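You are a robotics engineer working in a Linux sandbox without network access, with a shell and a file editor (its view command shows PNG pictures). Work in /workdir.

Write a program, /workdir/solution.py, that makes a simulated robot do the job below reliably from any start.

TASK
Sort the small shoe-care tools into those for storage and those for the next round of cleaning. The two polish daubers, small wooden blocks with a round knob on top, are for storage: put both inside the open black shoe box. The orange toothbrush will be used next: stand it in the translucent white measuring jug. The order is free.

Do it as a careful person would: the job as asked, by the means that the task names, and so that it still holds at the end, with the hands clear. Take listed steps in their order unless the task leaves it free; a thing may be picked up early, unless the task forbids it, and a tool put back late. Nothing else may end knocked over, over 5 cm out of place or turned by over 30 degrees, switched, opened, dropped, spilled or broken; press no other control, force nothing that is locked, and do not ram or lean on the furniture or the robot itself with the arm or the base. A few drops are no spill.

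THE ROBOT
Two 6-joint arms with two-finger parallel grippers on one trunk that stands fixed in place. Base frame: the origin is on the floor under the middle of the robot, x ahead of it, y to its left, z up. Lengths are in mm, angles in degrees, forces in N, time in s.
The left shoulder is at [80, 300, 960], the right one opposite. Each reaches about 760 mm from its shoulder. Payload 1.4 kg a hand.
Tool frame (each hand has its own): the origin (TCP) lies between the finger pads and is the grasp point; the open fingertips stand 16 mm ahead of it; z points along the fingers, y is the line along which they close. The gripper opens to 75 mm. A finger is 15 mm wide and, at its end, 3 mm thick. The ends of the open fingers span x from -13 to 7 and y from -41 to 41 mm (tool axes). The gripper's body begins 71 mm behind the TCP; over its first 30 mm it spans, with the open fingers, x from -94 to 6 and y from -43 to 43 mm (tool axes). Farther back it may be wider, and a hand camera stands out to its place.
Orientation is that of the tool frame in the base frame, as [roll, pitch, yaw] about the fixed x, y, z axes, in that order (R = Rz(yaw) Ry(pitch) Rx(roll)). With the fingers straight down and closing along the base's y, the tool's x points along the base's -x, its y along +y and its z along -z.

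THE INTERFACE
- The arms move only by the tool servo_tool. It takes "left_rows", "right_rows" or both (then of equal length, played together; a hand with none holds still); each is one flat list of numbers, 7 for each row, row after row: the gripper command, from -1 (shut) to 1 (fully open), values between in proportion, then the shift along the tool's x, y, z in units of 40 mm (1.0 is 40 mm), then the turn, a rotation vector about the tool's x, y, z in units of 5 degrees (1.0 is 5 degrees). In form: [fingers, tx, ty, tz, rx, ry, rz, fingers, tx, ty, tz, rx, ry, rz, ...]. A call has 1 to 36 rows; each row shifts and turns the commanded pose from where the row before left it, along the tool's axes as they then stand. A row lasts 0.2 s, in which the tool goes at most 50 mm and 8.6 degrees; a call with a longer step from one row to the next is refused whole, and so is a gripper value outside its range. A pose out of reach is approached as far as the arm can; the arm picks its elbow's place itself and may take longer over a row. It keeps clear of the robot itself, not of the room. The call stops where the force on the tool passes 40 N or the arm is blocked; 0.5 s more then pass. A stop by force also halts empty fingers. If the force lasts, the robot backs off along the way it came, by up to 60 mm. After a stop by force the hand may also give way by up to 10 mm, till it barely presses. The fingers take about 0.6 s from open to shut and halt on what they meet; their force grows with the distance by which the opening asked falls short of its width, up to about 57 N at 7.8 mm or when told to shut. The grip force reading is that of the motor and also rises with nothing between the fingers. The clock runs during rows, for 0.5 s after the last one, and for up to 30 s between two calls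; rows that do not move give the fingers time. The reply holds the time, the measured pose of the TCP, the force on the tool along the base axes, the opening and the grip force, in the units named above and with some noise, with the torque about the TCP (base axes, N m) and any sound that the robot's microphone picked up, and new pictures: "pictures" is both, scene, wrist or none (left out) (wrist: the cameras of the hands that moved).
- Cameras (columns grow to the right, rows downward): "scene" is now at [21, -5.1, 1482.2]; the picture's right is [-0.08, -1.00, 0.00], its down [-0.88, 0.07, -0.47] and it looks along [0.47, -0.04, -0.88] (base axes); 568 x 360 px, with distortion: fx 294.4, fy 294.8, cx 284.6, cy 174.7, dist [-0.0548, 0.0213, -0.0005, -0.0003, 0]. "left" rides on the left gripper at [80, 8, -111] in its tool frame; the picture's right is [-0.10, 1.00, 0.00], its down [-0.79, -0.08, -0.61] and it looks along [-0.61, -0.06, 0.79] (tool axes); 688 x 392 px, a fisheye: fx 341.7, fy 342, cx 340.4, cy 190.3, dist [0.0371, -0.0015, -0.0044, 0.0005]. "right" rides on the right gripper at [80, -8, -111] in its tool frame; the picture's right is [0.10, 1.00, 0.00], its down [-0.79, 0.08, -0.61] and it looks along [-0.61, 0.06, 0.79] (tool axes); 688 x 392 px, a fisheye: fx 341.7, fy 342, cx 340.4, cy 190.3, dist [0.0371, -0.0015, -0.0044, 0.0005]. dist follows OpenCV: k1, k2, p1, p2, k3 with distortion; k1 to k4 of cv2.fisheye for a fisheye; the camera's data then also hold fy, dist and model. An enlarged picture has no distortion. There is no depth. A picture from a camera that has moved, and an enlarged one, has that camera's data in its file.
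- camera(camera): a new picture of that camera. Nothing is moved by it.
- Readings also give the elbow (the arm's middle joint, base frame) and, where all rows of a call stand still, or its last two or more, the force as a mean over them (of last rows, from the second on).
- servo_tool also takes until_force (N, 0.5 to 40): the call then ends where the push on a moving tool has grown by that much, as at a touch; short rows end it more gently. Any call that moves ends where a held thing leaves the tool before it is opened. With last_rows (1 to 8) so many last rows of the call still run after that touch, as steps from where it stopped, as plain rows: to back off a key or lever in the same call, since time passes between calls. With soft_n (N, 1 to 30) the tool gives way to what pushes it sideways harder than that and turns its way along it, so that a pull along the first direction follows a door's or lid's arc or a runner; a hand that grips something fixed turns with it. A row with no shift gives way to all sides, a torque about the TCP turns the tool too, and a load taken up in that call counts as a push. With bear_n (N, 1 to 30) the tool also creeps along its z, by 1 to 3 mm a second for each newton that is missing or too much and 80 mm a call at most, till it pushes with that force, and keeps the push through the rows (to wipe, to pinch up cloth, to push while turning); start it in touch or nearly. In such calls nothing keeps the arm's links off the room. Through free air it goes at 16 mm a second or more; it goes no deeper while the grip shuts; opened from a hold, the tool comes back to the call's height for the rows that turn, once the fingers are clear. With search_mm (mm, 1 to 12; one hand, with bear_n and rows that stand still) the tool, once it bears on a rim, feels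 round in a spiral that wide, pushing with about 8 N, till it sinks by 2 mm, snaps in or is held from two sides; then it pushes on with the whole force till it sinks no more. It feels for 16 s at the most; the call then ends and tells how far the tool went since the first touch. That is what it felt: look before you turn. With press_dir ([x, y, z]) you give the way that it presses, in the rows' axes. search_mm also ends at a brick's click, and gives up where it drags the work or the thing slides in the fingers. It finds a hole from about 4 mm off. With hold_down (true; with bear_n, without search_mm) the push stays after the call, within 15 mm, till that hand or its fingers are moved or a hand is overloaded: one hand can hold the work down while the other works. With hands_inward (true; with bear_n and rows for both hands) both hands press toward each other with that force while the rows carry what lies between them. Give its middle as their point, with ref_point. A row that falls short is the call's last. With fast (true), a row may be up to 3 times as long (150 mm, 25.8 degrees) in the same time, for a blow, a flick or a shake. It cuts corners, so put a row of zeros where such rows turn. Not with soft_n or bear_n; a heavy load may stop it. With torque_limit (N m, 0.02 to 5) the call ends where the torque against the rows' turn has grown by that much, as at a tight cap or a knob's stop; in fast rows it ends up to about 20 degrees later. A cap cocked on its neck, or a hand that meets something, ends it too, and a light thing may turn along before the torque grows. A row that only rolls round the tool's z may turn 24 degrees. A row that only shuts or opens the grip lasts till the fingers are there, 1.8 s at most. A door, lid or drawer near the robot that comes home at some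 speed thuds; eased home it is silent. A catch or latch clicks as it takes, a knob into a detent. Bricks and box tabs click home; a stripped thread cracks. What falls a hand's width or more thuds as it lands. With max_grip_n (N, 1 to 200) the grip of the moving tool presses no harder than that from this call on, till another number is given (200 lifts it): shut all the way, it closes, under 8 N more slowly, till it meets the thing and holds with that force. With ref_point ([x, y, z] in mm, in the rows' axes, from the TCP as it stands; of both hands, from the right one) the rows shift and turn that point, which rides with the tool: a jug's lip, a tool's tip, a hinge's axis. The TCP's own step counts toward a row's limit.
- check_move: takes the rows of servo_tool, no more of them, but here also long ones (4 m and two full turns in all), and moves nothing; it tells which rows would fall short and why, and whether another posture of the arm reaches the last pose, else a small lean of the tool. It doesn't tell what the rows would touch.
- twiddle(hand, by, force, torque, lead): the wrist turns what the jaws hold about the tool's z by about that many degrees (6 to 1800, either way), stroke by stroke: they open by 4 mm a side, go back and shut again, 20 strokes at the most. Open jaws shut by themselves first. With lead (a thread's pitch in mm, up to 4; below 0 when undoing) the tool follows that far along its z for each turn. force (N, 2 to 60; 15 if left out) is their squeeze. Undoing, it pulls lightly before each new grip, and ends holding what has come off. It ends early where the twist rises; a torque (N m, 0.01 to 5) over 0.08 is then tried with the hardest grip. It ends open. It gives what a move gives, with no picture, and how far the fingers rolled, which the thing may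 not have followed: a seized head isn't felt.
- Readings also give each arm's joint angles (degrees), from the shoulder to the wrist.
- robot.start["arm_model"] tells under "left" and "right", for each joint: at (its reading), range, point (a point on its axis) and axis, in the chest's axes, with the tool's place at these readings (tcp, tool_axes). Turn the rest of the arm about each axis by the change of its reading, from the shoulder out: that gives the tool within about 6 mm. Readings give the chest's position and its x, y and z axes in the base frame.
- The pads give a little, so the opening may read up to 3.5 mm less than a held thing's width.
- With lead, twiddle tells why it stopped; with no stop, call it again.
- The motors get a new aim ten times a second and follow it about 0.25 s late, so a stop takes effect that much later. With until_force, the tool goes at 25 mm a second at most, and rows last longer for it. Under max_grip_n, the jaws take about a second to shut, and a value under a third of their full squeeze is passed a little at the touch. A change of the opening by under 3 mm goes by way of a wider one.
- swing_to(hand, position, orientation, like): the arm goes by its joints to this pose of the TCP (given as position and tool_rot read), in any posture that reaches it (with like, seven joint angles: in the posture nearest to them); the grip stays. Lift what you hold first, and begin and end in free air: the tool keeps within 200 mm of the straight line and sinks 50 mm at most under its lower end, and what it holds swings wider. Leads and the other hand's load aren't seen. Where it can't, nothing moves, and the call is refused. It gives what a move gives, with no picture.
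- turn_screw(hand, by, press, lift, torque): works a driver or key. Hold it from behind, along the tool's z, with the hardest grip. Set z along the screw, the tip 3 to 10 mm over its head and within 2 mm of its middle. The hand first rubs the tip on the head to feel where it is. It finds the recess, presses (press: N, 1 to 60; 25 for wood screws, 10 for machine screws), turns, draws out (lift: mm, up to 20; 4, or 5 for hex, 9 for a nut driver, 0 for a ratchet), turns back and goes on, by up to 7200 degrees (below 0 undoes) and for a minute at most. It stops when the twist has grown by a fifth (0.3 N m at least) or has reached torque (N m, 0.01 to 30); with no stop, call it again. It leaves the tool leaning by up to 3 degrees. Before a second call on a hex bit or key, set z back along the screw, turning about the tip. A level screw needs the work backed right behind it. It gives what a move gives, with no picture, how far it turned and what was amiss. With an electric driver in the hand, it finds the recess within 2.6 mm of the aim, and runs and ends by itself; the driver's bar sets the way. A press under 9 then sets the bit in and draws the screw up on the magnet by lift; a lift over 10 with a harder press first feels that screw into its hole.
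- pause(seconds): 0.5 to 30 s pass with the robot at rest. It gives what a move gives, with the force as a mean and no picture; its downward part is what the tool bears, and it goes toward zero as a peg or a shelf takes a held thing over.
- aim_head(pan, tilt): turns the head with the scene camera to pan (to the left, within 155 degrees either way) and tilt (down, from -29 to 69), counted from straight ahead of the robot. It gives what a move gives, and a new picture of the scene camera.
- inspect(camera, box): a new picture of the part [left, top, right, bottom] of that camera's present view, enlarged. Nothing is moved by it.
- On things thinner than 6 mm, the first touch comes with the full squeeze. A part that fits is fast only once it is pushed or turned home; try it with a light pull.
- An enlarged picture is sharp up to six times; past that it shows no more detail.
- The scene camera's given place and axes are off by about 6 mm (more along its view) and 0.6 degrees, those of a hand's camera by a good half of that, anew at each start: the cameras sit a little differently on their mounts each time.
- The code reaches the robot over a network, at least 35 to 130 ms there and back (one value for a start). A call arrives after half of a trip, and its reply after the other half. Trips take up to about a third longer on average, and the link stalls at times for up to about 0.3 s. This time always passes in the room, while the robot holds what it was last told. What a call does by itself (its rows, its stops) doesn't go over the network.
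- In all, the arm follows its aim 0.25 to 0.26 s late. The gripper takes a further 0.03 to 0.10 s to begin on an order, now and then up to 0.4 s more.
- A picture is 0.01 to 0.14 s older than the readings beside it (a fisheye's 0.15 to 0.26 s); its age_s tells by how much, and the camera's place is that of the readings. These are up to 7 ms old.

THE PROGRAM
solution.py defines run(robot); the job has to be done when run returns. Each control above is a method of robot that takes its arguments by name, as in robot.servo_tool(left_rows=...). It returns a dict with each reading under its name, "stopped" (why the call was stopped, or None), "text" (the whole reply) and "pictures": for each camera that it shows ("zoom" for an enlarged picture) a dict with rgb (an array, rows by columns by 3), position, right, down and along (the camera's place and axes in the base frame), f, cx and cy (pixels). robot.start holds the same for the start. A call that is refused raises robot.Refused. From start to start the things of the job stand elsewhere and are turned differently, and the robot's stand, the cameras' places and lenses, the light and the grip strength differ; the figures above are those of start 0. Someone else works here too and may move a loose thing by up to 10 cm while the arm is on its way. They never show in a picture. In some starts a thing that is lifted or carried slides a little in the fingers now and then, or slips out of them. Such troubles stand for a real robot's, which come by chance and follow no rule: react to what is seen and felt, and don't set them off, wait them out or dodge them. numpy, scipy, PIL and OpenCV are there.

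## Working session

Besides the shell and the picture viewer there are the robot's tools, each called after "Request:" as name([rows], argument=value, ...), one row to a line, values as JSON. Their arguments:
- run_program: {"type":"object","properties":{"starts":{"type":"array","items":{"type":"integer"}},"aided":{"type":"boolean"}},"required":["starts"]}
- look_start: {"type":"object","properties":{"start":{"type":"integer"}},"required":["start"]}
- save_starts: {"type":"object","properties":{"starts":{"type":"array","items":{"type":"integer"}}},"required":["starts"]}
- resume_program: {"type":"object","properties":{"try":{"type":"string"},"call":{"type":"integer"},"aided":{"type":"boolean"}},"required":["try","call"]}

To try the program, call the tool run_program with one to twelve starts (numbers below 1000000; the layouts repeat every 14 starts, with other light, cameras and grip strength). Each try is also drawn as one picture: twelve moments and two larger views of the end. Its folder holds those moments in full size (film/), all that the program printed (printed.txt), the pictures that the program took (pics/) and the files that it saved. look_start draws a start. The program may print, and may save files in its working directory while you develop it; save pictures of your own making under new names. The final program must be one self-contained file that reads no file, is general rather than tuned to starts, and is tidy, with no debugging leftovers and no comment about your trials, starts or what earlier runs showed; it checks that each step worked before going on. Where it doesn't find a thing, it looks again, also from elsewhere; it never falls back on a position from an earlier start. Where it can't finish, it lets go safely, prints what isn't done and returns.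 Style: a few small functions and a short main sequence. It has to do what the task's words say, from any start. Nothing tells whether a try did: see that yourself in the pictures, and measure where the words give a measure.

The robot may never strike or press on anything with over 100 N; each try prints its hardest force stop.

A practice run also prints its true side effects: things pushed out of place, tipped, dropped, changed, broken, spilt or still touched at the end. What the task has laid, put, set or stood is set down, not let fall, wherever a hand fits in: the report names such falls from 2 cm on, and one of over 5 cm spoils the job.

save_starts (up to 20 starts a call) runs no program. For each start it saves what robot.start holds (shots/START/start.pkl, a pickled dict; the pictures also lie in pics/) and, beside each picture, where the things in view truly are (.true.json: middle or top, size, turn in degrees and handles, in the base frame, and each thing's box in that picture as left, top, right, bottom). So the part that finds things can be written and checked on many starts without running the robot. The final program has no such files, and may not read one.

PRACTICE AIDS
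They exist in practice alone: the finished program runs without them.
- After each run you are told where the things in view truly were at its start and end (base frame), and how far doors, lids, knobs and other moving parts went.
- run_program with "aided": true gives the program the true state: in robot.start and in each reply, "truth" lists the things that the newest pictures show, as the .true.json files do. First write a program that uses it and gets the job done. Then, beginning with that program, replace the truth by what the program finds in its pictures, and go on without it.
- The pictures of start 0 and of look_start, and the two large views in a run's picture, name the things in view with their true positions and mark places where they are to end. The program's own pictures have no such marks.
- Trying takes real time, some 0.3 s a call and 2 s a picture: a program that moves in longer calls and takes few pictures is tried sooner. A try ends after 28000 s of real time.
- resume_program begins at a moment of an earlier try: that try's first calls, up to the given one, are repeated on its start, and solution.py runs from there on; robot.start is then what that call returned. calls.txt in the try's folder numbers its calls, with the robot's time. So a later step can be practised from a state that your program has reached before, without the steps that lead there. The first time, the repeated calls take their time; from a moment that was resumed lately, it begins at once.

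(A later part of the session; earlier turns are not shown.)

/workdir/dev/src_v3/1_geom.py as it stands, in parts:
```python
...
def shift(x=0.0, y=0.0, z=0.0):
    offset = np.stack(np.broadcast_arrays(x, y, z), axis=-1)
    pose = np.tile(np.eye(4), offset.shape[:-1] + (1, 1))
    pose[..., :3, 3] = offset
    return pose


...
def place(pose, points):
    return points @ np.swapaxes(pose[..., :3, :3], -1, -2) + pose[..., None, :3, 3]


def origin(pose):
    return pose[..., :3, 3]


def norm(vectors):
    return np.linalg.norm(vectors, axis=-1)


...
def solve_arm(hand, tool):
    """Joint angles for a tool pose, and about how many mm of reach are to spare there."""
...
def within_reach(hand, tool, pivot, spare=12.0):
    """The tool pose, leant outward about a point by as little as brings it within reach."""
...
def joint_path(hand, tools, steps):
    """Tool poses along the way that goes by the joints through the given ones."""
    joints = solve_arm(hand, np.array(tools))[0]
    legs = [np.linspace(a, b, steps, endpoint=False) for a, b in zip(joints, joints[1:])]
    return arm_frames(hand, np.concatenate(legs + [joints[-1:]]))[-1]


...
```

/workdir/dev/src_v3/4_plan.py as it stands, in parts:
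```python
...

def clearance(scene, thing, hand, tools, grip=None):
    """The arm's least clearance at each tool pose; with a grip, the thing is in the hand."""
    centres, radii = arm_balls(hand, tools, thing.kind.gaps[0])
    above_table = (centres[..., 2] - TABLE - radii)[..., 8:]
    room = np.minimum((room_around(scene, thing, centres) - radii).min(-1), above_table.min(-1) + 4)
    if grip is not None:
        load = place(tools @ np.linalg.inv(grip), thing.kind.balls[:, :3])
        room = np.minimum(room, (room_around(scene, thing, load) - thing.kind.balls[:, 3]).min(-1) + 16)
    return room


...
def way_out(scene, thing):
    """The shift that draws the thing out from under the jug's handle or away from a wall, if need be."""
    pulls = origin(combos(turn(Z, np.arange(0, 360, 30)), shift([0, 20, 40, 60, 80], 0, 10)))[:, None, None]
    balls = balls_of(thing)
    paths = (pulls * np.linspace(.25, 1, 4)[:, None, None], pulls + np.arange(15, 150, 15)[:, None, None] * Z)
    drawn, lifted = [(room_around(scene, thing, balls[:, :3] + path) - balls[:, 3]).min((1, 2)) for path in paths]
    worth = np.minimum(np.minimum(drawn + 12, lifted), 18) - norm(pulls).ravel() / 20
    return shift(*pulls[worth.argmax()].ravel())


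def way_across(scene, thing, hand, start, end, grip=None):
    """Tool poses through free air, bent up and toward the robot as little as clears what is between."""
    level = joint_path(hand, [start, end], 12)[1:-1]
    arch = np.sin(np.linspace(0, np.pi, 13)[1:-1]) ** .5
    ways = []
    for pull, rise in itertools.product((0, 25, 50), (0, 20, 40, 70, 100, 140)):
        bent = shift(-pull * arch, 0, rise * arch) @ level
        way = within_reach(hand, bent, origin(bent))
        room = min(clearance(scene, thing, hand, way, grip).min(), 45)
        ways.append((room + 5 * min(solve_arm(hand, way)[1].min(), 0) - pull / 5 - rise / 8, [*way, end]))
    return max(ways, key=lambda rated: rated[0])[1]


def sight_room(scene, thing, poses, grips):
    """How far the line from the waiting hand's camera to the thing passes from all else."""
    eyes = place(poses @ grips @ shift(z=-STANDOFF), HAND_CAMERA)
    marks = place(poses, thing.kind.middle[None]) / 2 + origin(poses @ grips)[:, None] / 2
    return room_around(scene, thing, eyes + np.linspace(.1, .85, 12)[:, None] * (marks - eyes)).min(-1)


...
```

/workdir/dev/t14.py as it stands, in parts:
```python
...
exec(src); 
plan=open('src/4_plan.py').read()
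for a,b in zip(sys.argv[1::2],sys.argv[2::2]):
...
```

```bash
cd /workdir && cat src/5_*.py src/6_*.py
```

```text
# ---------------------------------------------------------------- moving a hand

CLEAR_HEIGHT = TABLE + 320


class Hand:
    """One arm: its last reading and the opening that its fingers are told to keep."""

    def __init__(self, robot, name):
        self.robot, self.name = robot, name
        self.reading = robot.start
        self.opening = FULL_GAP

    @property
    def tool(self):
        pose = shift(*self.reading[self.name + "_position"])
        pose[:3, :3] = Rotation.from_euler("xyz", self.reading[self.name + "_tool_rot"], degrees=True).as_matrix()
        return pose

    @property
    def gap(self):
        return self.reading[self.name + "_finger_gap"]

    def holds(self, thing):
        return self.opening == 0 and self.gap > thing.kind.width[0]

    def play(self, tools, **options):
        """Send the steps between tool poses as rows; False if the robot stopped on the way."""
        steps = np.linalg.inv(tools[:-1]) @ tools[1:]
        turns = Rotation.from_matrix(steps[:, :3, :3]).as_rotvec(degrees=True)
        rows = np.c_[np.full(len(steps), 2 * self.opening / FULL_GAP - 1), origin(steps) / 40, turns / 5]
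        for first in range(0, len(rows), 36):
            options[self.name + "_rows"] = rows[first:first + 36].ravel().tolist()
            try:
                self.reading = self.robot.servo_tool(**options)
            except self.robot.Refused:
                return False
            if self.reading["stopped"]:
                return False
        return True

    def follow(self, tools, step=32.0, **options):
        """Go by the joints through the tool poses, starting and ending gently."""
        dense = joint_path(self.name, [self.tool] + list(tools), 60)
        steps = np.linalg.inv(dense[:-1]) @ dense[1:]
        length = np.r_[0, np.cumsum(np.maximum(norm(origin(steps)), 5 * angle_of(steps)) + 1e-6)]
        count = int(length[-1] / step) + 2
        speeds = np.minimum(np.minimum(np.arange(count) + 1, count - np.arange(count)), 2)
        picks = np.searchsorted(length, np.cumsum(speeds) / speeds.sum() * length[-1] - 1e-7)
        return self.play(np.array([self.tool, *dense[picks[:-1]], tools[-1]]), **options)

    def settle(self, tool, within=3.0):
        """Make up for the lag of the soft joints; tells whether the hand has got to the pose."""
        for _ in range(3):
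            miss = origin(tool) - origin(self.tool)
            if norm(miss) < within or not self.follow([shift(*(-.25 * miss)) @ tool], step=10):
                break
        return norm(origin(self.tool) - origin(tool)) < within + 9

    def reach(self, tools, step=32.0, within=3.0):
        return self.follow(tools, step) and self.settle(tools[-1], within)

    def rise(self, entry):
        """Go up along the entry vector, but no higher than it takes to be clear of everything."""
        part = min((CLEAR_HEIGHT - self.tool[2, 3]) / entry[2], 1)
        return part < .1 or self.follow(way_up(self.name, self.tool, origin(self.tool), part * entry), step=18)

    def park(self):
        if norm(origin(self.tool) - origin(PARKED[self.name])) > 40:
            self.rise(110 * Z)
            self.follow([PARKED[self.name]])

    def set_fingers(self, opening):
        self.opening = opening
        self.play(np.array([np.eye(4)] * 2))
        self.play(np.array([np.eye(4)] * 3))

    def touch_down(self, tries=2):
        """Sink until the hand or its load bears lightly on something; tells whether it does."""
        for _ in range(tries):
            start = self.tool
            going = self.play(np.array([np.eye(4)] * 21), bear_n=3, press_dir=(-start[2, :3]).tolist())
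            if not going or start[2, 3] - self.tool[2, 3] < 33:
                return True
        return False


# ---------------------------------------------------------------- the survey

WANTED = {"dauber": 2, "toothbrush": 1}
WORKPLACE = np.array([600.0, 30.0, TABLE + 50])
SPOTS = origin(combos(shift([480, 660]), shift(y=np.arange(-450, 451, 180))))


class Head:
    """The head camera, with the offset that brings what it sees into line with the arms."""

    def __init__(self, robot):
        self.robot, self.offset = robot, np.zeros(3)

    def eye(self, pan=0):
        """Aim the head; gives a function that takes an enlarged view of what is around a centre."""
        frame = View(self.robot.aim_head(pan=pan, tilt=52)["pictures"]["scene"], WORKPLACE, 150)
        size = np.array(frame.open.shape[::-1])

        def look(centre, radius, things):
            pixel = np.clip(frame.project(centre - self.offset), 0, size)
            half = size / size[0] * radius * frame.camera["f"] / ((centre - frame.eye) @ frame.axes[2])
            box = np.clip([pixel - half, pixel + half], 0, size).astype(int).ravel().tolist()
            picture = self.robot.inspect(camera="scene", box=box)["pictures"]["zoom"]
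            return View({**picture, "position": picture["position"] + self.offset}, centre, radius, things)
        return look


def hand_eye(hand):
    """The like for a picture of the hand's camera."""
    return partial(View, hand.robot.camera(camera=hand.name)["pictures"][hand.name])


def lacking(things, name):
    return WANTED[name] - sum(thing.kind.name == name for thing in things)


def take_in(scene, look, centre):
    """Add to the scene what it lacks so far and this camera shows."""
    view = look(centre, 620, scene.standing)
    if not scene.box:
        box, jug = search(view, [BOX], SPOTS, 130), search(view, [JUG], SPOTS, 130)
        if min(box.score, jug.score) < SEEN:
            return
        scene.box, scene.jug = box, jug
    box, jug, *_ = known = [refine(view, thing, 40) for thing in scene.standing]
    for kinds in ([TOOTHBRUSH], DAUBERS, DAUBERS):
        view.pass_over(known)
        if lacking(scene.tools, kinds[0].name) and (thing := search(view, kinds[:2], SPOTS, 130)).score > SEEN - .1:
            close = look(middle(thing), 150, known + [thing])
            close.pass_over(known)
            thing = search(close, kinds, [middle(thing)], 45)
            if thing.score > SEEN and past_box_wall(box, middle(thing)) > 0:
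                scene.loose.append(thing)
                known.append(thing)
    if lacking(scene.tools, "dauber"):
        scene.in_box = max(scene.in_box, daubers_in(view, box, lacking(scene.loose, "dauber")), key=len)
    if lacking(scene.tools, "toothbrush"):
        scene.in_jug = toothbrush_in(look(middle(jug), 190, known), jug)
    if scene.clutter is None:
        map_table(view, scene)


def hiding_places(scene):
    """Where a thing may be that the head doesn't see: in its home, or behind the box or the jug."""
    homes = [middle(home) for name, home in (("dauber", scene.box), ("toothbrush", scene.jug))
             if lacking(scene.tools, name)]
    behind = [origin(thing.pose) * (X + Y) * (1 + 110 / norm(origin(thing.pose)[:2])) + (TABLE + 40) * Z
              for thing in (scene.box, scene.jug)]
    return homes + behind


def survey(head, hands, missed):
    """Find everything anew: with the head and, for what that doesn't show, with a hand from above."""
    scene = Scene(missed)
    for hand in hands.values():
        hand.park()
    for pan in (0, 25, -25):
        if not scene.box:
            take_in(scene, head.eye(pan), WORKPLACE + 8 * pan * Y)
    for spot in hiding_places(scene) if scene.box else ():
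        if len(scene.tools) < sum(WANTED.values()) and (lookout := plan_lookout(scene, spot)):
            hand, tool = hands[lookout[0]], lookout[1]
            hand.follow(way_across(scene, scene.box, hand.name, hand.tool, tool))
            take_in(scene, hand_eye(hand), spot)
            hand.follow(way_across(scene, scene.box, hand.name, hand.tool, PARKED[hand.name]))
    return scene


# ---------------------------------------------------------------- the steps of a move

def close_in(hand, scene, move):
    """From just short of the grip, correct the thing's pose by the hand's camera; False if it isn't there."""
    thing, planned = move.thing, move.thing.pose
    for _ in range(2):
        view = hand_eye(hand)(origin(thing.pose @ move.grip), 90, scene.standing)
        offset, score = sight(view, thing, move.grip)
        if score < .45 or norm(origin(thing.pose) + offset - origin(planned)) > 55:
            return False
        thing.pose = shift(*offset) @ thing.pose
        tool = thing.pose @ move.grip
        short = within_reach(hand.name, tool @ shift(z=8 - STANDOFF), origin(tool), spare=6)
        tool = within_reach(hand.name, short @ shift(z=STANDOFF - 8), origin(tool), spare=6)
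        move.grip = np.linalg.inv(thing.pose) @ tool
        if not hand.reach([tool @ shift(z=8 - STANDOFF)], step=10, within=4):
            return False
        if norm(offset) < 12:
            break
    return True


def grasp(hand, thing):
    """Shut the fingers; tells whether they hold the thing. What lies flat is gripped from the table up,
    which is felt for once more when they are nearly shut, as the lower fingertip rises on its way in."""
    for opening in (16, 0) if thing.kind.flat else (0,):
        if thing.kind.flat and not hand.touch_down(tries=1):
            return False
        hand.set_fingers(opening)
    least, most = thing.kind.width
    return least < hand.gap < most


def take(hand, scene, move):
    """Come up to the thing, grip it and lift it; tells whether it is in the hand."""
    thing = move.thing
    way = reach_way(hand.name, thing.pose, move.grip)
    hand.opening = roomy_gap(scene, thing, hand.name, way[0])
    return (hand.reach(way_across(scene, thing, hand.name, hand.tool, way[-1]), within=8)
            and hand.reach(way[-2:0:-1], step=20, within=4)
            and close_in(hand, scene, move)
            and hand.reach([shift(z=14 if thing.kind.flat else 1) @ thing.pose @ move.grip], step=10)
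            and grasp(hand, thing)
            and hand.follow(lift_way(hand.name, thing.aside @ thing.pose, move.grip), step=20)
            and hand.holds(thing))


def realign(head, scene, move, miss):
    """Where the head missed the thing's place, it will have missed the others' in much the same way."""
    step = np.clip(.6 * miss, -20, 20) * (X + Y)
    head.offset = head.offset + step
    for other in [scene.box, scene.jug] + scene.tools:
        if other is not move.thing:
            other.pose = shift(*step) @ other.pose
    if move.home and (better := way_home(scene, move.thing, move.grip)).quality > LEAST:
        move.goal, move.entry = better.goal, better.entry


def bring(hand, scene, move):
    """Carry the thing to above its goal."""
    above = lift_way(hand.name, move.goal, move.grip, move.entry)[-1]
    return hand.reach(way_across(scene, move.thing, hand.name, hand.tool, above, move.grip), within=5)


def aim(head, hand, scene, move):
    """See that the box or the jug still stands there, and line the toothbrush up with the jug."""
    view = head.eye()(middle(move.home) + 60 * Z, 320, scene.standing)
    home = search(view, [move.home.kind], [middle(move.home)], 115)
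    if home.score > SEEN and norm(middle(home) - middle(move.home)) > 25:
        return False
    if move.home.kind is JUG:
        held = Thing(TOOTHBRUSH, hand.tool @ np.linalg.inv(move.grip))
        seen = slide(view.narrowed("orange"), held, 45, doubt=.15)
        if seen.score > SEEN:
            move.goal = shift(*.6 * (origin(held.pose) - origin(seen.pose))) @ move.goal
    return True


def lower(hand, move):
    """Lower the thing until it rests on something; tells whether that is at its goal's height."""
    way = lift_way(hand.name, move.goal, move.grip, move.entry)
    hand.reach(way[-2:1:-1] + [shift(z=18) @ way[0]], step=15, within=4)
    return hand.holds(move.thing) and hand.touch_down() and hand.tool[2, 3] < way[0][2, 3] + 30


def put(head, hand, scene, move):
    """Set the thing down at its goal or, where that fails, back where it was; tells whether at its goal."""
    if bring(hand, scene, move) and (not move.home or aim(head, hand, scene, move)) and lower(hand, move):
        return True
    if hand.holds(move.thing):
        hand.rise(move.entry)
        move.goal, move.entry = move.thing.aside @ move.thing.pose, LIFT
        bring(hand, scene, move)
        lower(hand, move)
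    return False


def carry_out(head, hand, scene, move):
    """Make the move and leave with open fingers; where a step fails, its pose is shunned from then on."""
    seen, start = move.thing.pose, move.thing.pose @ move.grip
    if take(hand, scene, move):
        realign(head, scene, move, origin(move.thing.pose) - origin(seen))
        goal = move.goal @ move.grip
        if not put(head, hand, scene, move):
            scene.missed.append(goal)
    else:
        scene.missed.append(start)
        move.entry = LIFT
        if hand.holds(move.thing):
            hand.touch_down(tries=4)
    hand.set_fingers(max(roomy_gap(scene, move.thing, hand.name, hand.tool), min(hand.gap + 15, FULL_GAP)))
    hand.rise(move.entry)
    hand.follow(way_across(scene, move.thing, hand.name, hand.tool, PARKED[hand.name]))


def report(scene):
    if not scene.box:
        print("Not done: the shoe box and the measuring jug weren't both found.")
    elif lacking(scene.in_box, "dauber") or lacking(scene.in_jug, "toothbrush"):
        print(f"Not done: {len(scene.in_box)} of 2 daubers seen in the box,",
              f"the toothbrush {'seen' if scene.in_jug else 'not seen'} in the jug,",
              f"{len(scene.loose)} of the tools still on the table.")
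    else:
        print("Done: both daubers are in the box and the toothbrush stands in the jug.")


MOST_MOVES = 14


def run(robot):
    head, hands, missed = Head(robot), {name: Hand(robot, name) for name in SIDES}, []
    scene = survey(head, hands, missed)
    for _ in range(MOST_MOVES):
        move = plan_move(scene)
        if not move:
            break
        carry_out(head, hands[move.hand], scene, move)
        scene = survey(head, hands, missed)
    report(scene)
```

```bash
cd /workdir && ls dev runs | head -150 && cat dev/trace.py && cat dev/t15.py && cat dev/mc.py
```

```text
dev:
3_see_v1.py
base.py
build.sh
d1.py
decode.py
decode2.py
e2.py
e3.py
e4.py
force.py
force2.py
g.py
grid.py
grips.py
j.py
kin.py
m.py
m0.png
m12.png
m6.png
mc.py
mc2.py
mk.sh
models.py
mont.py
o.py
o2.py
opt.py
r1.py
show.py
slides.py
src_v2
src_v3
stub.py
t1.py
t10.py
t11.py
t12.py
t13.py
t14.py
t15.py
t2.py
t3.py
t4.py
t5.py
t6.py
t7.py
t8.py
t9.py
tl.py
tp.py
tr.py
trace.py
v.png
v1.png
v1.py
vis.py
ws.py

runs:
002_start0
003_start0
004_start1
004_start4
005_start0
005_start5
006_start5
006_start7
007_start7
008_start14
008_start15
008_start16
008_start17
008_start20
008_start22
008_start23
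008_start24
008_start25
008_start26
008_start27
008_start32
009_start100
009_start101
010_start102
010_start103
010_start104
010_start105
010_start106
010_start107
010_start108
010_start109
010_start110
010_start111
010_start112
010_start113
011_start105
011_start106
012_start105
013_start114
013_start115
013_start116
013_start117
013_start118
013_start119
013_start120
013_start121
013_start122
013_start123
013_start124
013_start125
014_start126
014_start127
014_start128
014_start129
014_start130
014_start131
014_start132
014_start133
014_start134
014_start135
014_start136
014_start137
015_start138
015_start139
015_start140
015_start141
015_start142
015_start143
015_start144
015_start145
015_start146
015_start147
015_start148
015_start149
016_start0
016_start1
016_start2
016_start4
016_start6
016_start9
017_start0
017_start12
017_start13
017_start4
017_start8
017_start9
018_start150
018_start151
018_start152


# ---- dev tracing
import time as _time
_T = open("trace.txt", "w")
def _log(*a):
    print(*a, file=_T, flush=True)
def _say(*a):
    print(*a); _log(*a)
def _r(v): return np.round(np.asarray(v, float)).astype(int).tolist()
def _yaw(p): return int(np.degrees(np.arctan2(p[1, 0], p[0, 0])))
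def _name(t): return t.kind.name[:3] + ("L" if t.kind in DAUBERS[1:] else "")
def _th(t): return f"{_name(t)}{_r(middle(t)[:2])}/{_yaw(t.pose)}:{t.score:.2f}"
_play = Hand.play
def _p(self, tools, **o):
    ok = _play(self, tools, **o)
    r = self.reading
    _log("  ", self.name[0], len(tools) - 1, "bear" if "bear_n" in o else "", "" if ok else "STOP " + str(r.get("stopped"))[15:90], "t", r["time_s"], "at", _r(origin(self.tool)), "gap", self.gap, "F", _r(r[self.name + "_ft_force"]),
         *(("want", _r(origin(tools[-1])), "sp", _r(solve_arm(self.name, tools[-1])[1])) if tools[-1][2, 3] else ()), r["text"].split("time_s")[0][:200].replace("\n", " ") if ok else "")
    if not ok: print("   stop:", self.name[0], "bear" if "bear_n" in o else "", str(r.get("stopped")).split("): ")[-1][:30], _r(origin(self.tool)), "gap", self.gap)
    return ok
Hand.play = _p
def _wrap(name, show):
    f = globals()[name]
    def g(*a, **k):
        out = f(*a, **k)
        show(out, a)
        return out
    globals()[name] = g
def _s(s, a):
    _log("survey", *(_th(t) for t in s.standing), "inbox", *(_th(t) for t in s.in_box), "injug", len(s.in_jug), "edge", s.edge, "offset", _r(a[0].offset))
    if len(s.tools) != 3 or any(t.kind in DAUBERS[1:] for t in s.tools): print("S", *(_th(t) for t in s.loose), "B", *(_th(t) for t in s.in_box), "J", len(s.in_jug))
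_wrap("survey", _s)
def _m(m, a):
    if m:
        _log(" M", m.hand[0], _name(m.thing), "->", m.home.kind.name[-3:] if m.home else _r(origin(m.goal)[:2]), f"Q{m.quality:.0f}", "tilt", _r(tilt_of((m.thing.pose @ m.grip)[None]))[0], "aslant", round((m.thing.pose @ m.grip)[2, 1], 2))
        print(f"{m.hand[0]}{_name(m.thing)[0]}{'' if m.home else '*'}{m.quality:.0f}", end=" ")
_wrap("plan_move", _m)
_wrap("sight", lambda o, a: (_log if o[1] > .6 and norm(o[0]) < 35 else _say)("  sight", _r(o[0]), f"{o[1]:.2f}"))
_wrap("plan_lookout", lambda o, a: _log("  lookout", _r(a[1]), o and (o[0], _r(origin(o[1])))))
def _t(o, a):
    (_log if o else _say)("  take", o, "gap", a[0].gap)
    if o and a[2].thing.kind is not DAUBERS[0]: a[0].robot.camera(camera=a[0].name)
_wrap("take", _t)
_wrap("bring", lambda o, a: (_log if o else _say)("  bring", o, "gap", a[0].gap))
_wrap("aim", lambda o, a: (_log if o else _say)("  aim", o, _r(origin(a[3].goal))))
def _l(o, a):
    dz = _r(a[0].tool[2, 3] - (a[1].goal @ a[1].grip)[2, 3])
    (_log if o and abs(dz) < 20 else _say)("  lower", bool(o), "dz", dz, "gap", a[0].gap)
_wrap("lower", _l)
src=open('dev/tp.py').read().split("def sim")[0]; exec(src)
for s in map(int,sys.argv[1:]):
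    sc=scn(s); out=[]
    for k in range(9):
        if not sc.loose: break
        m=plan_move(sc); th=m.thing
        if th.kind is TOOTHBRUSH:
            up=lift_way(m.hand,th.aside@th.pose,m.grip); b=lift_way(m.hand,m.goal,m.grip,m.entry)[-1]
            w=np.array(up+way_across(sc,th,m.hand,up[-1],b,m.grip)); P=w@np.linalg.inv(m.grip)
            c=place(P,np.array([[78,0,4.]]))[:,0]
            out.append(('home' if m.home else 'det')+f' grip-edge {(w[[0,4,7,10,13,16],0,3]-sc.edge).round().astype(int)} com-edge {(c[[0,4,7,10,13,16],0]-sc.edge).round().astype(int)} com h {(c[[4,7,10,13,16],2]-750).round().astype(int)}')
        sc.loose.remove(th); (sc.in_box if m.home else sc.loose).append(Thing(th.kind,m.goal))
    print(s,'\n   '.join(out),flush=True)
import sys
src=open('dev/tp.py').read().split("if __name__")[0]; exec(src)
from multiprocessing import Pool
def dropped(seed,what):
    rng=np.random.default_rng(seed); sc=scn(seed%14)
    brush=[t for t in sc.loose if t.kind is TOOTHBRUSH][0]; daubers=[t for t in sc.loose if t is not brush]
    if what=='t':
        th,home=brush,sc.jug
        for d,x in zip(daubers,(-50,50)): sc.loose.remove(d); sc.in_box.append(Thing(d.kind,sc.box.pose@shift(x,0,3)))
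    else:
        th,home=daubers[rng.integers(2)],sc.box; th.kind=DAUBERS[rng.choice([0,1,1,1,2])]
    a,b=middle(th),middle(home); k=th.kind
    for _ in range(2000):
        c=a+(b-a)*rng.uniform(0,1.05)+rng.normal(0,40,3)
        P=shift(c[0],c[1],TABLE)@turn(Z,rng.uniform(0,360))@shift(-k.middle[0]); p=place(P,k.balls[:,:3])
        if (room_around(sc,th,p)-k.balls[:,3]).min()>0 and c[0]>sc.edge+5 and past_box_wall(sc.box,p).min()>0 and past_jug_wall(sc.jug,p).min()>0: th.pose=P; return sc,th,(room_around(sc,th,p)-k.balls[:,3]).min()
def one(a):
    sc,th,room=dropped(*a); start=f'{a[0]} k{DAUBERS.index(th.kind) if a[1]=="d" else ""} {middle(th)[:2].round()} yaw {np.degrees(np.arctan2(th.pose[1,0],th.pose[0,0])):.0f} room {room:.0f}'; Q=[]; t0=time.time()
    for k in range(8):
        if not sc.loose: break
        m=plan_move(sc)
        if not m: return False,start,Q,time.time()-t0
        Q.append(round(m.quality)); sc.loose.remove(m.thing); (sc.in_box if m.home else sc.loose).append(Thing(m.thing.kind,m.goal))
    return not sc.loose,start,Q,time.time()-t0
if __name__=='__main__':
    n=int(sys.argv[2])
    with Pool(2) as P: R=P.map(one,[(s,sys.argv[1]) for s in range(n)],1)
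    print('ok',sum(r[0] for r in R),'of',n,'lowQ',sum(r[0] and min(r[2])<3 for r in R),'moves',np.mean([len(r[2]) for r in R]),'time',np.mean([r[3] for r in R]))
    for r in R:
        if not r[0] or min(r[2])<3: print(r[0],r[1],r[2])
```

```bash
cd /workdir && ls runs/019_start162 runs/019_start162/* | head -80; cat runs/019_start162/calls.txt | tail -60; cat runs/019_start162/printed.txt
```

```text
runs/019_start162/calls.txt
runs/019_start162/film.png
runs/019_start162/printed.txt
runs/019_start162/solution.py

runs/019_start162:
calls.txt
film
film.png
pics
printed.txt
solution.py

runs/019_start162/film:
00_0s.png
01_16s.png
02_35s.png
03_54s.png
04_76s.png
05_95s.png
06_102s.png
07_131s.png
08_155s.png
09_181s.png
10_210s.png
11_231s.png

runs/019_start162/pics:
000_left.json
000_left.png
000_right.json
000_right.png
000_scene.json
000_scene.png
006_scene.json
006_scene.png
007_zoom.json
007_zoom.png
008_zoom.json
008_zoom.png
009_zoom.json
009_zoom.png
010_zoom.json
010_zoom.png
017_left.json
017_left.png
020_left.json
020_left.png
031_scene.json
031_scene.png
032_zoom.json
032_zoom.png
042_scene.json
042_scene.png
043_zoom.json
043_zoom.png
044_zoom.json
044_zoom.png
045_zoom.json
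045_zoom.png
051_left.json
051_left.png
055_left.json
055_left.png
068_scene.json
068_scene.png
069_zoom.json
069_zoom.png
070_zoom.json
070_zoom.png
071_zoom.json
071_zoom.png
076_right.json
076_right.png
078_right.json
078_right.png
104_scene.json
104_scene.png
105_zoom.json
105_zoom.png
55 102.4 s aim_head
56 102.6 s inspect
57 105.2 s inspect
58 106.7 s inspect
59 116.7 s servo_tool
60 118.7 s servo_tool
61 119.7 s servo_tool
62 119.8 s camera
63 122.1 s servo_tool
64 122.2 s camera
65 124.1 s servo_tool
66 125.7 s servo_tool
67 130.3 s servo_tool
68 131.3 s servo_tool
69 132.3 s servo_tool
70 136.9 s servo_tool
71 137.9 s servo_tool
72 138.9 s servo_tool
73 141.4 s servo_tool
74 145.2 s servo_tool
75 146.2 s servo_tool
76 147.2 s servo_tool
77 149.9 s servo_tool
78 150.9 s servo_tool
79 155.5 s servo_tool
80 156.5 s servo_tool
81 157.5 s servo_tool
82 160.1 s servo_tool
83 165.4 s servo_tool
84 166.5 s aim_head
85 166.7 s inspect
86 169.5 s inspect
87 171.0 s inspect
88 181.5 s servo_tool
89 183.5 s servo_tool
90 184.5 s servo_tool
91 184.6 s camera
92 186.7 s servo_tool
93 188.3 s servo_tool
94 192.9 s servo_tool
95 193.9 s servo_tool
96 194.9 s servo_tool
97 199.6 s servo_tool
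98 200.6 s servo_tool
99 201.6 s servo_tool
100 204.0 s servo_tool
101 209.1 s servo_tool
102 210.2 s aim_head
103 210.5 s inspect
104 213.9 s servo_tool
105 214.9 s servo_tool
106 219.5 s servo_tool
107 220.5 s servo_tool
108 221.5 s servo_tool
109 224.3 s servo_tool
110 226.3 s servo_tool
111 227.4 s aim_head
112 227.6 s inspect
113 230.3 s inspect
114 231.4 s inspect
Not done: 1 of 2 daubers seen in the box, the toothbrush seen in the jug, 1 of the tools still on the table.
```

View /workdir/runs/019_start162/film.png

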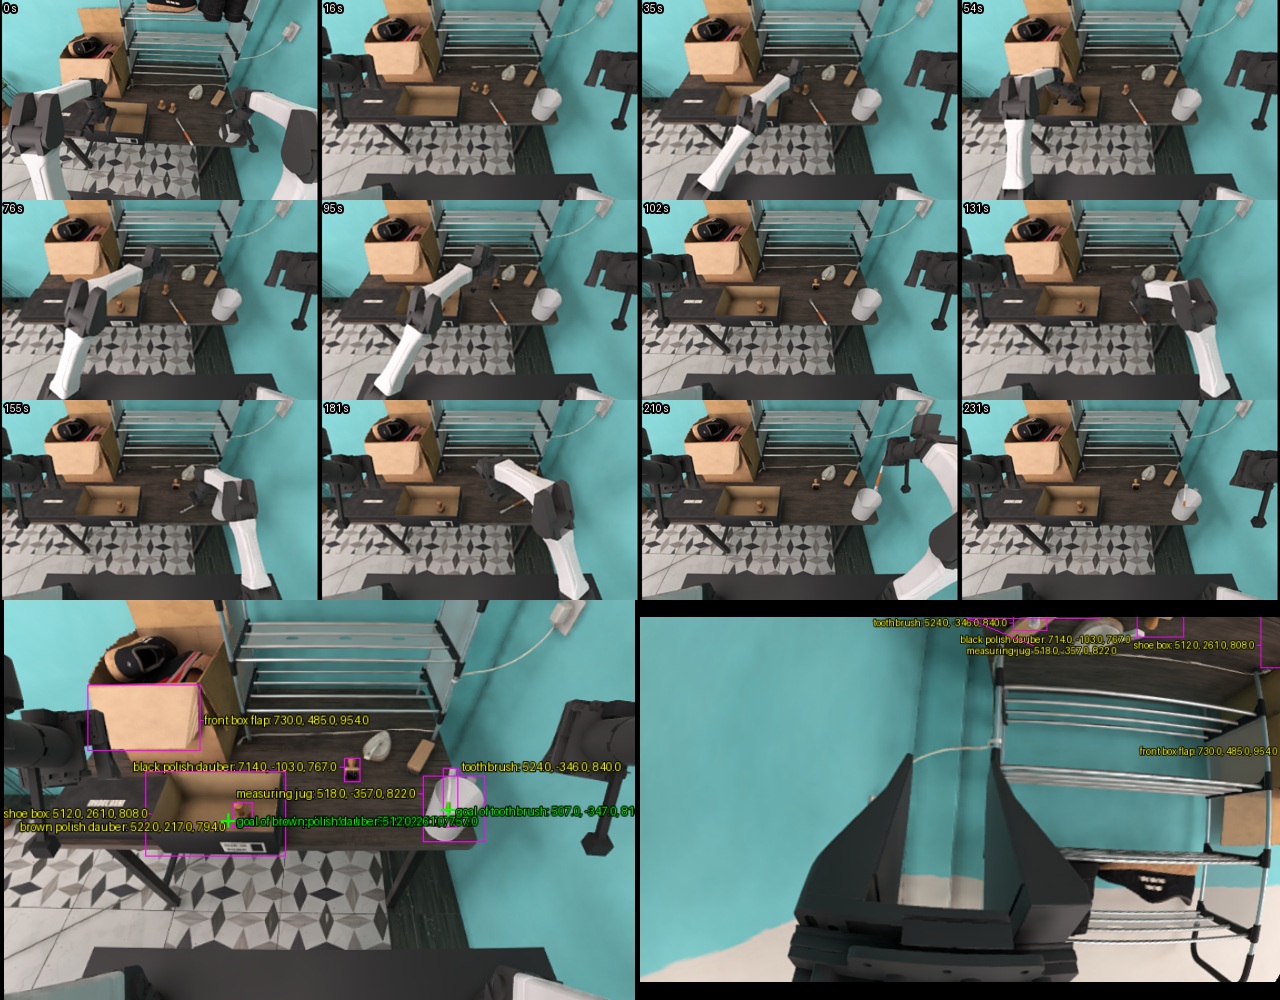

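```bash
cd /workdir && cat dev/tp.py; cat dev/force2.py; head -60 runs/019_start162/calls.txt | tr '\n' ';'; ls runs/019_start162/pics | grep png | tr '\n' ' '
```

```text
import sys,json,time,os
os.environ['OMP_NUM_THREADS']='1';os.environ['OPENBLAS_NUM_THREADS']='1'
exec(''.join(open(f'src/{n}').read() for n in ('1_geom.py','2_things.py','4_plan.py'))+open('dev/stub.py').read())
def scn(s):
    sc=from_truth(json.load(open(f'shots/{s%14}/pics/000_scene.true.json'))['things'])
    if s>=14:
        rng=np.random.default_rng(s)
        for _ in range(200):
            th=sc.loose[rng.integers(3)]; a=rng.uniform(0,6.3); d=rng.uniform(30,100)
            m=shift(th.kind.balls[:,0].mean())
            P=shift(d*np.cos(a),d*np.sin(a))@th.pose@m@turn(Z,rng.uniform(-30,30))@np.linalg.inv(m)
            b=place(P,th.kind.balls[:,:3])
            if (room_around(sc,th,b)-th.kind.balls[:,3]).min()>15 and origin(P@m)[0]>sc.edge+15 and past_box_wall(sc.box,origin(P@m))>0 and b[:,0].mean()<720: th.pose=P; break
    return sc
def sim(s):
    sc=scn(s)
    for k in range(9):
        if not sc.loose: break
        t0=time.time(); m=plan_move(sc)
        if not m: print(s,'NONE',[(t.kind.name,origin(t.pose)) for t in sc.loose],flush=True); break
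        th=m.thing
        a=lift_way(m.hand,th.pose,m.grip,LIFT)[-1]; b=lift_way(m.hand,m.goal,m.grip,m.entry)[-1]
        w=np.array(way_across(sc,th,m.hand,a,b,m.grip)); p=joint_path(m.hand,[a,*w],4)
        print(s,f't{time.time()-t0:.1f}',dmove(m),f'| room {clearance(sc,th,m.hand,p,m.grip).min():.0f} sp {solve_arm(m.hand,p)[1].min():.0f} top {p[:,2,3].max()-max(a[2,3],b[2,3]):.0f} xmin {p[:,0,3].min():.0f}',flush=True)
        sc.loose.remove(th)
        (sc.in_box if m.home else sc.loose).append(Thing(th.kind,m.goal))
if __name__=='__main__':
    for s in map(int,sys.argv[1:]): sim(s)
# ---- dev: force the rare paths
_run, _aim0, _done = run, aim, {"t", "d"}
def aim(head, hand, scene, move):
    ok = _aim0(head, hand, scene, move)
    if move.thing.kind is TOOTHBRUSH and "t" not in _done or move.thing.kind is DAUBERS[0] and "d" not in _done:
        _done.add(move.thing.kind.name[0]); print("(forced put-back)", end=" ")
        return False
    return ok
def run(robot):
    head, hands = Head(robot), {name: Hand(robot, name) for name in SIDES}
    scene = survey(head, hands, [])
    d = min((t for t in scene.loose if t.kind is DAUBERS[0]), key=lambda t: t.pose[0, 3])
    hand = hands["left"]; hand.set_fingers(0)
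    best = None
    for a in range(0, 360, 15):
        way = origin(turn(Z, a) @ shift(1))
        pts = origin(d.pose) + 20 * Z + np.linspace(-40, 110, 12)[:, None] * way
        tools = np.array([within_reach("left", shift(*(origin(d.pose) + 78 * Z + s * way)) @ turn(Y, -20) @ DOWN, origin(d.pose) + 78 * Z) for s in (-45, 0, 50)])
        q = min(room_around(scene, d, pts).min() - 20, ease(scene, d, "left", tools).min(), (pts[:, 0] - scene.edge).min() - 20) + 8 * abs(way @ d.pose[:3, 1])
        if best is None or q > best[0]: best = q, tools
    tools = best[1]
    up = within_reach("left", shift(z=110) @ tools[0], origin(tools[0]) + 110 * Z)
    hand.reach(way_across(scene, d, "left", hand.tool, up)); hand.reach([tools[0]], step=15); hand.follow(list(tools[1:]), step=15)
    hand.rise(LIFT); hand.set_fingers(60); print("(tipped)", end=" ")
    _run_from(robot, head, hands)
def _run_from(robot, head, hands):
    missed = []
    scene = survey(head, hands, missed)
    for _ in range(MOST_MOVES):
        move = plan_move(scene)
        if not move:
            break
        carry_out(head, hands[move.hand], scene, move)
        scene = survey(head, hands, missed)
    report(scene)
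1 2.2 s servo_tool;2 4.6 s servo_tool;3 6.8 s servo_tool;4 9.2 s servo_tool;5 10.4 s aim_head;6 10.6 s inspect;7 13.2 s inspect;8 14.9 s inspect;9 16.0 s inspect;10 22.2 s servo_tool;11 23.2 s servo_tool;12 25.3 s servo_tool;13 26.3 s servo_tool;14 26.4 s camera;15 29.0 s servo_tool;16 29.1 s camera;17 31.0 s servo_tool;18 32.8 s servo_tool;19 33.8 s servo_tool;20 35.0 s servo_tool;21 36.0 s servo_tool;22 38.5 s servo_tool;23 42.7 s servo_tool;24 43.9 s servo_tool;25 45.0 s aim_head;26 45.2 s inspect;27 48.7 s servo_tool;28 49.7 s servo_tool;29 54.3 s servo_tool;30 55.9 s servo_tool;31 56.9 s servo_tool;32 59.5 s servo_tool;33 63.8 s servo_tool;34 64.9 s aim_head;35 65.0 s inspect;36 68.0 s inspect;37 69.8 s inspect;38 76.4 s servo_tool;39 77.4 s servo_tool;40 79.5 s servo_tool;41 80.5 s servo_tool;42 80.6 s camera;43 82.6 s servo_tool;44 83.6 s servo_tool;45 83.8 s camera;46 85.8 s servo_tool;47 87.6 s servo_tool;48 88.8 s servo_tool;49 89.8 s servo_tool;50 92.3 s servo_tool;51 93.5 s servo_tool;52 94.5 s servo_tool;53 96.8 s servo_tool;54 101.3 s servo_tool;55 102.4 s aim_head;56 102.6 s inspect;57 105.2 s inspect;58 106.7 s inspect;59 116.7 s servo_tool;60 118.7 s servo_tool;000_left.png 000_right.png 000_scene.png 006_scene.png 007_zoom.png 008_zoom.png 009_zoom.png 010_zoom.png 017_left.png 020_left.png 031_scene.png 032_zoom.png 042_scene.png 043_zoom.png 044_zoom.png 045_zoom.png 051_left.png 055_left.png 068_scene.png 069_zoom.png 070_zoom.png 071_zoom.png 076_right.png 078_right.png 104_scene.png 105_zoom.png 106_zoom.png 107_zoom.png 112_right.png 125_scene.png 126_zoom.png 135_scene.png 136_zoom.png 137_zoom.png 138_zoom.png 
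```

```bash
cd /workdir && cat dev/stub.py | head -50; (time python3 dev/t15.py 0 1 2 3 4 5 6) > /tmp/a.txt 2>&1 & cd /workdir; python3 dev/t15.py 7 8 9 10 11 12 13 > /tmp/b.txt 2>&1; wait; cat /tmp/a.txt /tmp/b.txt
```

```text
np.set_printoptions(precision=1,suppress=True,linewidth=190)
def from_truth(truth):
    sc=Scene([]); cl=[]; things=[]; edge=450
    for t in truth:
        n=t['name'];x,y=t['centre'][:2]
        if 'yaw' not in t:
            if 'scrubber handle' in n: cl+=[(x,y,785,30),(x+40,y-20,780,40),(x+90,y-45,775,35)]; edge=x-761+448
            continue
        P=shift(x,y,TABLE)@turn(Z,t['yaw'])
        if 'dauber' in n:
            things.append(Thing(DAUBERS[0],P))
            if t.get('tilt',0)>30: print('TOPPLED',t)
        if n=='toothbrush': things.append(Thing(TOOTHBRUSH,P@shift(-95)))
        if n=='shoe box': sc.box=Thing(BOX,P)
        if n=='measuring jug': sc.jug=Thing(JUG,P@shift(-14))
        if n=='wooden shoe brush': cl+=[(*origin(P@shift(d,0,15)),27) for d in (-50,0,50)]
        if n=='toothbrush' and t['centre'][2]>790: things.pop(); 
    for t in things:
        (sc.in_box if past_box_wall(sc.box,origin(t.pose))<0 else sc.loose).append(t)
    G=np.stack(np.indices(MAP_SHAPE),-1)*MAP_CELL+MAP_CORNER
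    sc.clutter=np.maximum(np.min([norm(G-c[:2])-c[3] for c in np.array(cl+[(0,0,0,0)])],0),0); sc.edge=edge
    return sc
def desc(hand,T):
    z=T[:3,2]
    return f"{hand} p{np.round(origin(T))} tilt {np.degrees(np.arccos(-z[2])):.0f} az {np.degrees(np.arctan2(z[1],z[0])):.0f} yz {np.degrees(np.arcsin(T[2,1])):.0f} sp {solve_arm(hand,T)[1]:.0f}"
def dmove(m):
    return f'{m.thing.kind.name} Q {m.quality:.0f} {"home" if m.home else "DETOUR"} '+desc(m.hand,m.thing.pose@m.grip)+' -> '+desc('',m.goal@m.grip,) if 0 else f'{m.thing.kind.name} Q {m.quality:.0f} {"home" if m.home else "DETOUR"} '+desc(m.hand,m.thing.pose@m.grip)+' -> '+desc(m.hand,m.goal@m.grip)[len(m.hand):]
0 det grip-edge [60 58 57 61 66 69] com-edge [55 54 55 61 69 74] com h [167 162 157 152 147]
   home grip-edge [ 32  32  70 104 131 147] com-edge [ 75  74  93 108 128 139] com h [158 221 242 259 250]
1 home grip-edge [29 29 54 73 86 91] com-edge [ 97  97 118 124 117  99] com h [159 201 225 246 247]
2 home grip-edge [89 89 98 99 94 84] com-edge [154 154 153 139 115  87] com h [159 199 221 242 248]
3 det grip-edge [139 136 128 129 135 140] com-edge [200 199 181 159 135 112] com h [170 155 146 144 147]
   home grip-edge [ 79  77 108 124 128 119] com-edge [112 112 121 121 117 111] com h [160 212 237 253 250]
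4 home grip-edge [-23 -23  10  28  36  33] com-edge [35 35 48 42 33 25] com h [159 207 227 243 250]
5 det grip-edge [80 79 62 53 45 31] com-edge [51 51 39 46 56 56] com h [163 156 149 142 148]
   det grip-edge [28 28 45 61 74 84] com-edge [ 56  56  75  92 106 118] com h [159 157 153 147 141]
   home grip-edge [ 61  61  90 109 125 142] com-edge [118 118 125 119 117 134] com h [159 217 235 246 250]
6 det grip-edge [150 148 112  94  86  72] com-edge [146 145 108  92  87  76] com h [165 175 175 166 146]
   home grip-edge [ 26  26  62  91 114 125] com-edge [ 76  76  95 109 120 121] com h [159 213 235 256 250]

real	0m45.169s
user	0m44.139s
sys	0m0.662s
7 home grip-edge [41 41 50 54 48 30] com-edge [23 23 44 62 65 49] com h [159 208 230 253 248]
8 det grip-edge [ 52  52  68  87 108 127] com-edge [ 49  49  65  86 110 132] com h [159 156 152 148 146]
   home grip-edge [100  99  92  76  55  30] com-edge [132 132 117  97  75  45] com h [158 214 238 259 248]
9 home grip-edge [119 119 140 155 160 148] com-edge [120 120 133 146 152 141] com h [159 203 222 240 250]
10 det grip-edge [33 33 35 39 43 45] com-edge [96 96 92 80 65 45] com h [159 205 210 203 149]
   home grip-edge [ 45  45  75 110 147 179] com-edge [ 45  45  56  87 134 184] com h [159 222 240 255 253]
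11 home grip-edge [130 130 127 120 111  97] com-edge [196 196 192 174 145 108] com h [159 188 210 232 246]
12 home grip-edge [212 211 184 144  98  50] com-edge [280 280 251 202 137  68] com h [151 200 224 242 245]
13 home grip-edge [61 61 67 61 46 26] com-edge [129 129 131 114  84  48] com h [159 196 216 236 241]
```

View /workdir/runs/019_start172/film.png

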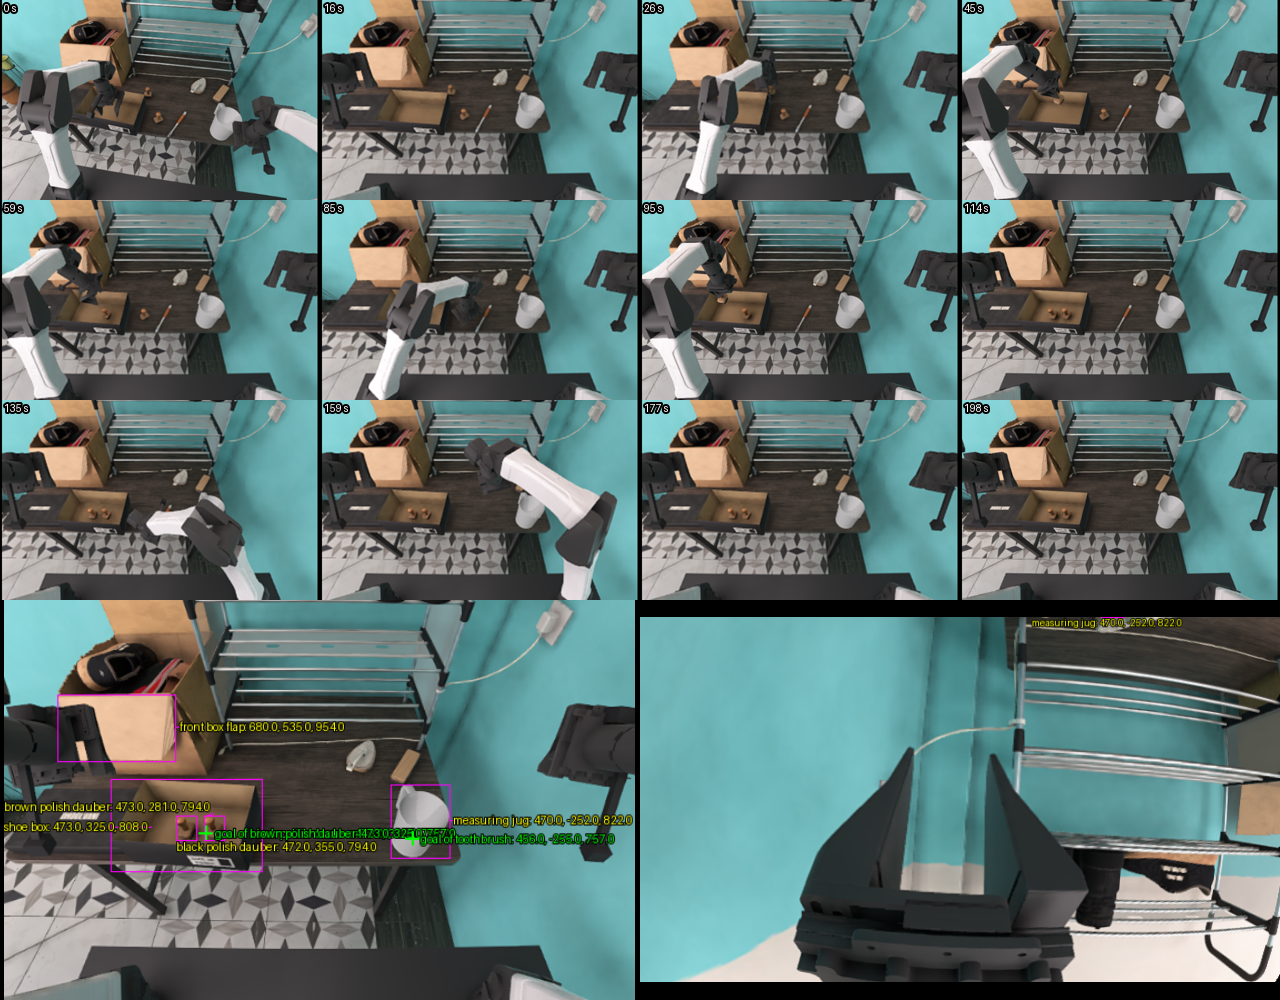

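```bash
cd /workdir && python3 - <<'E'
p='src/4_plan.py'; s=open(p).read()
s=s.replace('''def clearance(scene, thing, hand, tools, grip=None):''','''def brink(scene, points):
    """By how much the foremost of the points is too near the table's edge."""
    return np.maximum(scene.edge + 70 - points[..., 0].min(-1), 0)


def clearance(scene, thing, hand, tools, grip=None):''')
s=s.replace('''    """The shift that draws the thing out from under the jug's handle or away from a wall, if need be."""''','''    """The shift that draws the thing from under the jug's handle, a wall or the table's edge, if need be."""''')
s=s.replace('''    worth = np.minimum(np.minimum(drawn + 12, lifted), 18) - norm(pulls).ravel() / 20
''','''    worth = np.minimum(np.minimum(drawn + 12, lifted), 18) - norm(pulls).ravel() / 20
    worth -= brink(scene, balls[:, :3] + pulls).ravel() / 10
''')
old=s[s.index('def way_across'):s.index('def sight_room')]
new='''def way_across(scene, thing, hand, start, end, grip=None):
    """Tool poses through free air, bent as little as clears what is between and keeps a load over the table."""
    level = joint_path(hand, [start, end], 12)[1:-1]
    arch = np.sin(np.linspace(0, np.pi, 13)[1:-1]) ** .5
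    ways = []
    for ahead, rise in itertools.product((0, -25, -50, 25, 50), (0, 20, 40, 70, 100, 140)):
        bent = shift(ahead * arch, 0, rise * arch) @ level
        way = within_reach(hand, bent, origin(bent))
        worth = min(clearance(scene, thing, hand, way, grip).min(), 45) + 5 * min(solve_arm(hand, way)[1].min(), 0)
        if grip is not None:
            worth -= brink(scene, place(way @ np.linalg.inv(grip), thing.kind.balls[:, :3])).mean() / 2
        ways.append((worth - abs(ahead) / 5 - rise / 8, [*way, end]))
    return max(ways, key=lambda rated: rated[0])[1]


'''
s=s.replace(old,new)
open(p,'w').write(s)
p='dev/t15.py'; s=open(p).read()
s=s.replace("out.append(('home' if m.home else 'det')+","out.append(f'Q{m.quality:.0f} aside {origin(th.aside).round()[:2]} room {clearance(sc,th,m.hand,w[4:],m.grip).min():.0f} '+('home' if m.home else 'det')+").replace(" com h {(c[[4,7,10,13,16],2]-750).round().astype(int)}","")
s=s.replace("        sc.loose.remove(th)","        else: out.append(f'dauber Q{m.quality:.0f} {bool(m.home)} aside {origin(th.aside).round()[:2]}')\n        sc.loose.remove(th)")
open(p,'w').write(s)
E
(python3 dev/t15.py 0 1 2 3 4 5 6) > /tmp/a.txt 2>&1 & cd /workdir; python3 dev/t15.py 7 8 9 10 11 12 13 > /tmp/b.txt 2>&1; wait; cat /tmp/a.txt /tmp/b.txt | grep -v "True aside \[ *-\?0\. *-\?0\.\]"
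```

```text
0 dauber Q26 True aside [60.  0.]
   Q15 aside [80.  0.] room 52 det grip-edge [160 159 131 106  81  54] com-edge [135 135 116 103  91  74]
   Q22 aside [60.  0.] room 35 det grip-edge [109 108 125 124 115  88] com-edge [135 134 152 151 142 115]
   Q22 aside [20.  0.] room 42 home grip-edge [ 92  92 112 128 141 147] com-edge [135 134 134 132 136 139]
   dauber Q27 True aside [60.  0.]
   Q15 aside [80.  0.] room 56 home grip-edge [109 109 111 108 102  91] com-edge [177 177 175 160 133  99]
   dauber Q25 True aside [20.  0.]
   Q15 aside [20.  0.] room 51 home grip-edge [109 109 112 108  98  84] com-edge [174 174 168 148 119  87]
   Q15 aside [0. 0.] room 64 det grip-edge [139 136 128 129 135 140] com-edge [200 199 181 159 135 112]
   Q17 aside [20.  0.] room 60 home grip-edge [ 99  97 123 135 133 119] com-edge [132 132 137 132 123 111]
   dauber Q27 True aside [60.  0.]
   Q22 aside [80.  0.] room 57 home grip-edge [57 57 95 97 78 33] com-edge [115 115 135 113  77  25]
   Q7 aside [80.  0.] room 41 det grip-edge [134 131 142 137 125  97] com-edge [131 130 142 137 125  95]
   Q6 aside [20.  0.] room 38 det grip-edge [151 149 127 104  79  49] com-edge [115 115 113 114 110  96]
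   Q15 aside [60.  0.] room 48 det grip-edge [146 145 156 151 137 105] com-edge [156 157 168 162 148 116]
   Q22 aside [40.  0.] room 41 det grip-edge [126 126 120 115 109 103] com-edge [156 156 152 148 143 138]
   Q19 aside [20.  0.] room 53 home grip-edge [101 100 119 127 134 142] com-edge [158 158 155 139 126 134]
6 dauber Q26 True aside [20.  0.]
   Q15 aside [0. 0.] room 48 det grip-edge [150 148 133 119 107  72] com-edge [146 145 130 118 109  76]
   Q15 aside [80.  0.] room 42 home grip-edge [104 104 110 105  92  73] com-edge [156 156 153 137 117  91]
   dauber Q15 False aside [0. 0.]
   Q19 aside [60.  0.] room 94 det grip-edge [83 81 92 86 73 42] com-edge [83 83 95 90 76 45]
   Q22 aside [20.  0.] room 47 home grip-edge [ 65  64 112 127 128  98] com-edge [ 65  65  98 109 119  90]
   dauber Q4 False aside [-10. -17.]
   Q18 aside [80.  0.] room 69 det grip-edge [100 100 103 110 118 125] com-edge [129 129 123 119 116 112]
   Q19 aside [20.  0.] room 43 home grip-edge [100  99 114 117 108  89] com-edge [132 132 122 106  92  81]
   Q20 aside [0. 0.] room 52 home grip-edge [119 119 140 155 160 148] com-edge [120 120 133 146 152 141]
   Q21 aside [40.  0.] room 50 det grip-edge [72 72 85 82 72 45] com-edge [136 136 142 126  96  45]
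   Q22 aside [20.  0.] room 53 home grip-edge [ 65  65 110 144 172 179] com-edge [ 65  65  93 125 165 184]
   Q15 aside [0. 0.] room 44 home grip-edge [130 130 127 120 111  97] com-edge [196 196 192 174 145 108]
   Q15 aside [0. 0.] room 56 home grip-edge [212 211 184 144  98  50] com-edge [280 280 251 202 137  68]
   Q15 aside [40.  0.] room 53 home grip-edge [101 101 117 104  75  26] com-edge [169 169 181 157 114  48]
```

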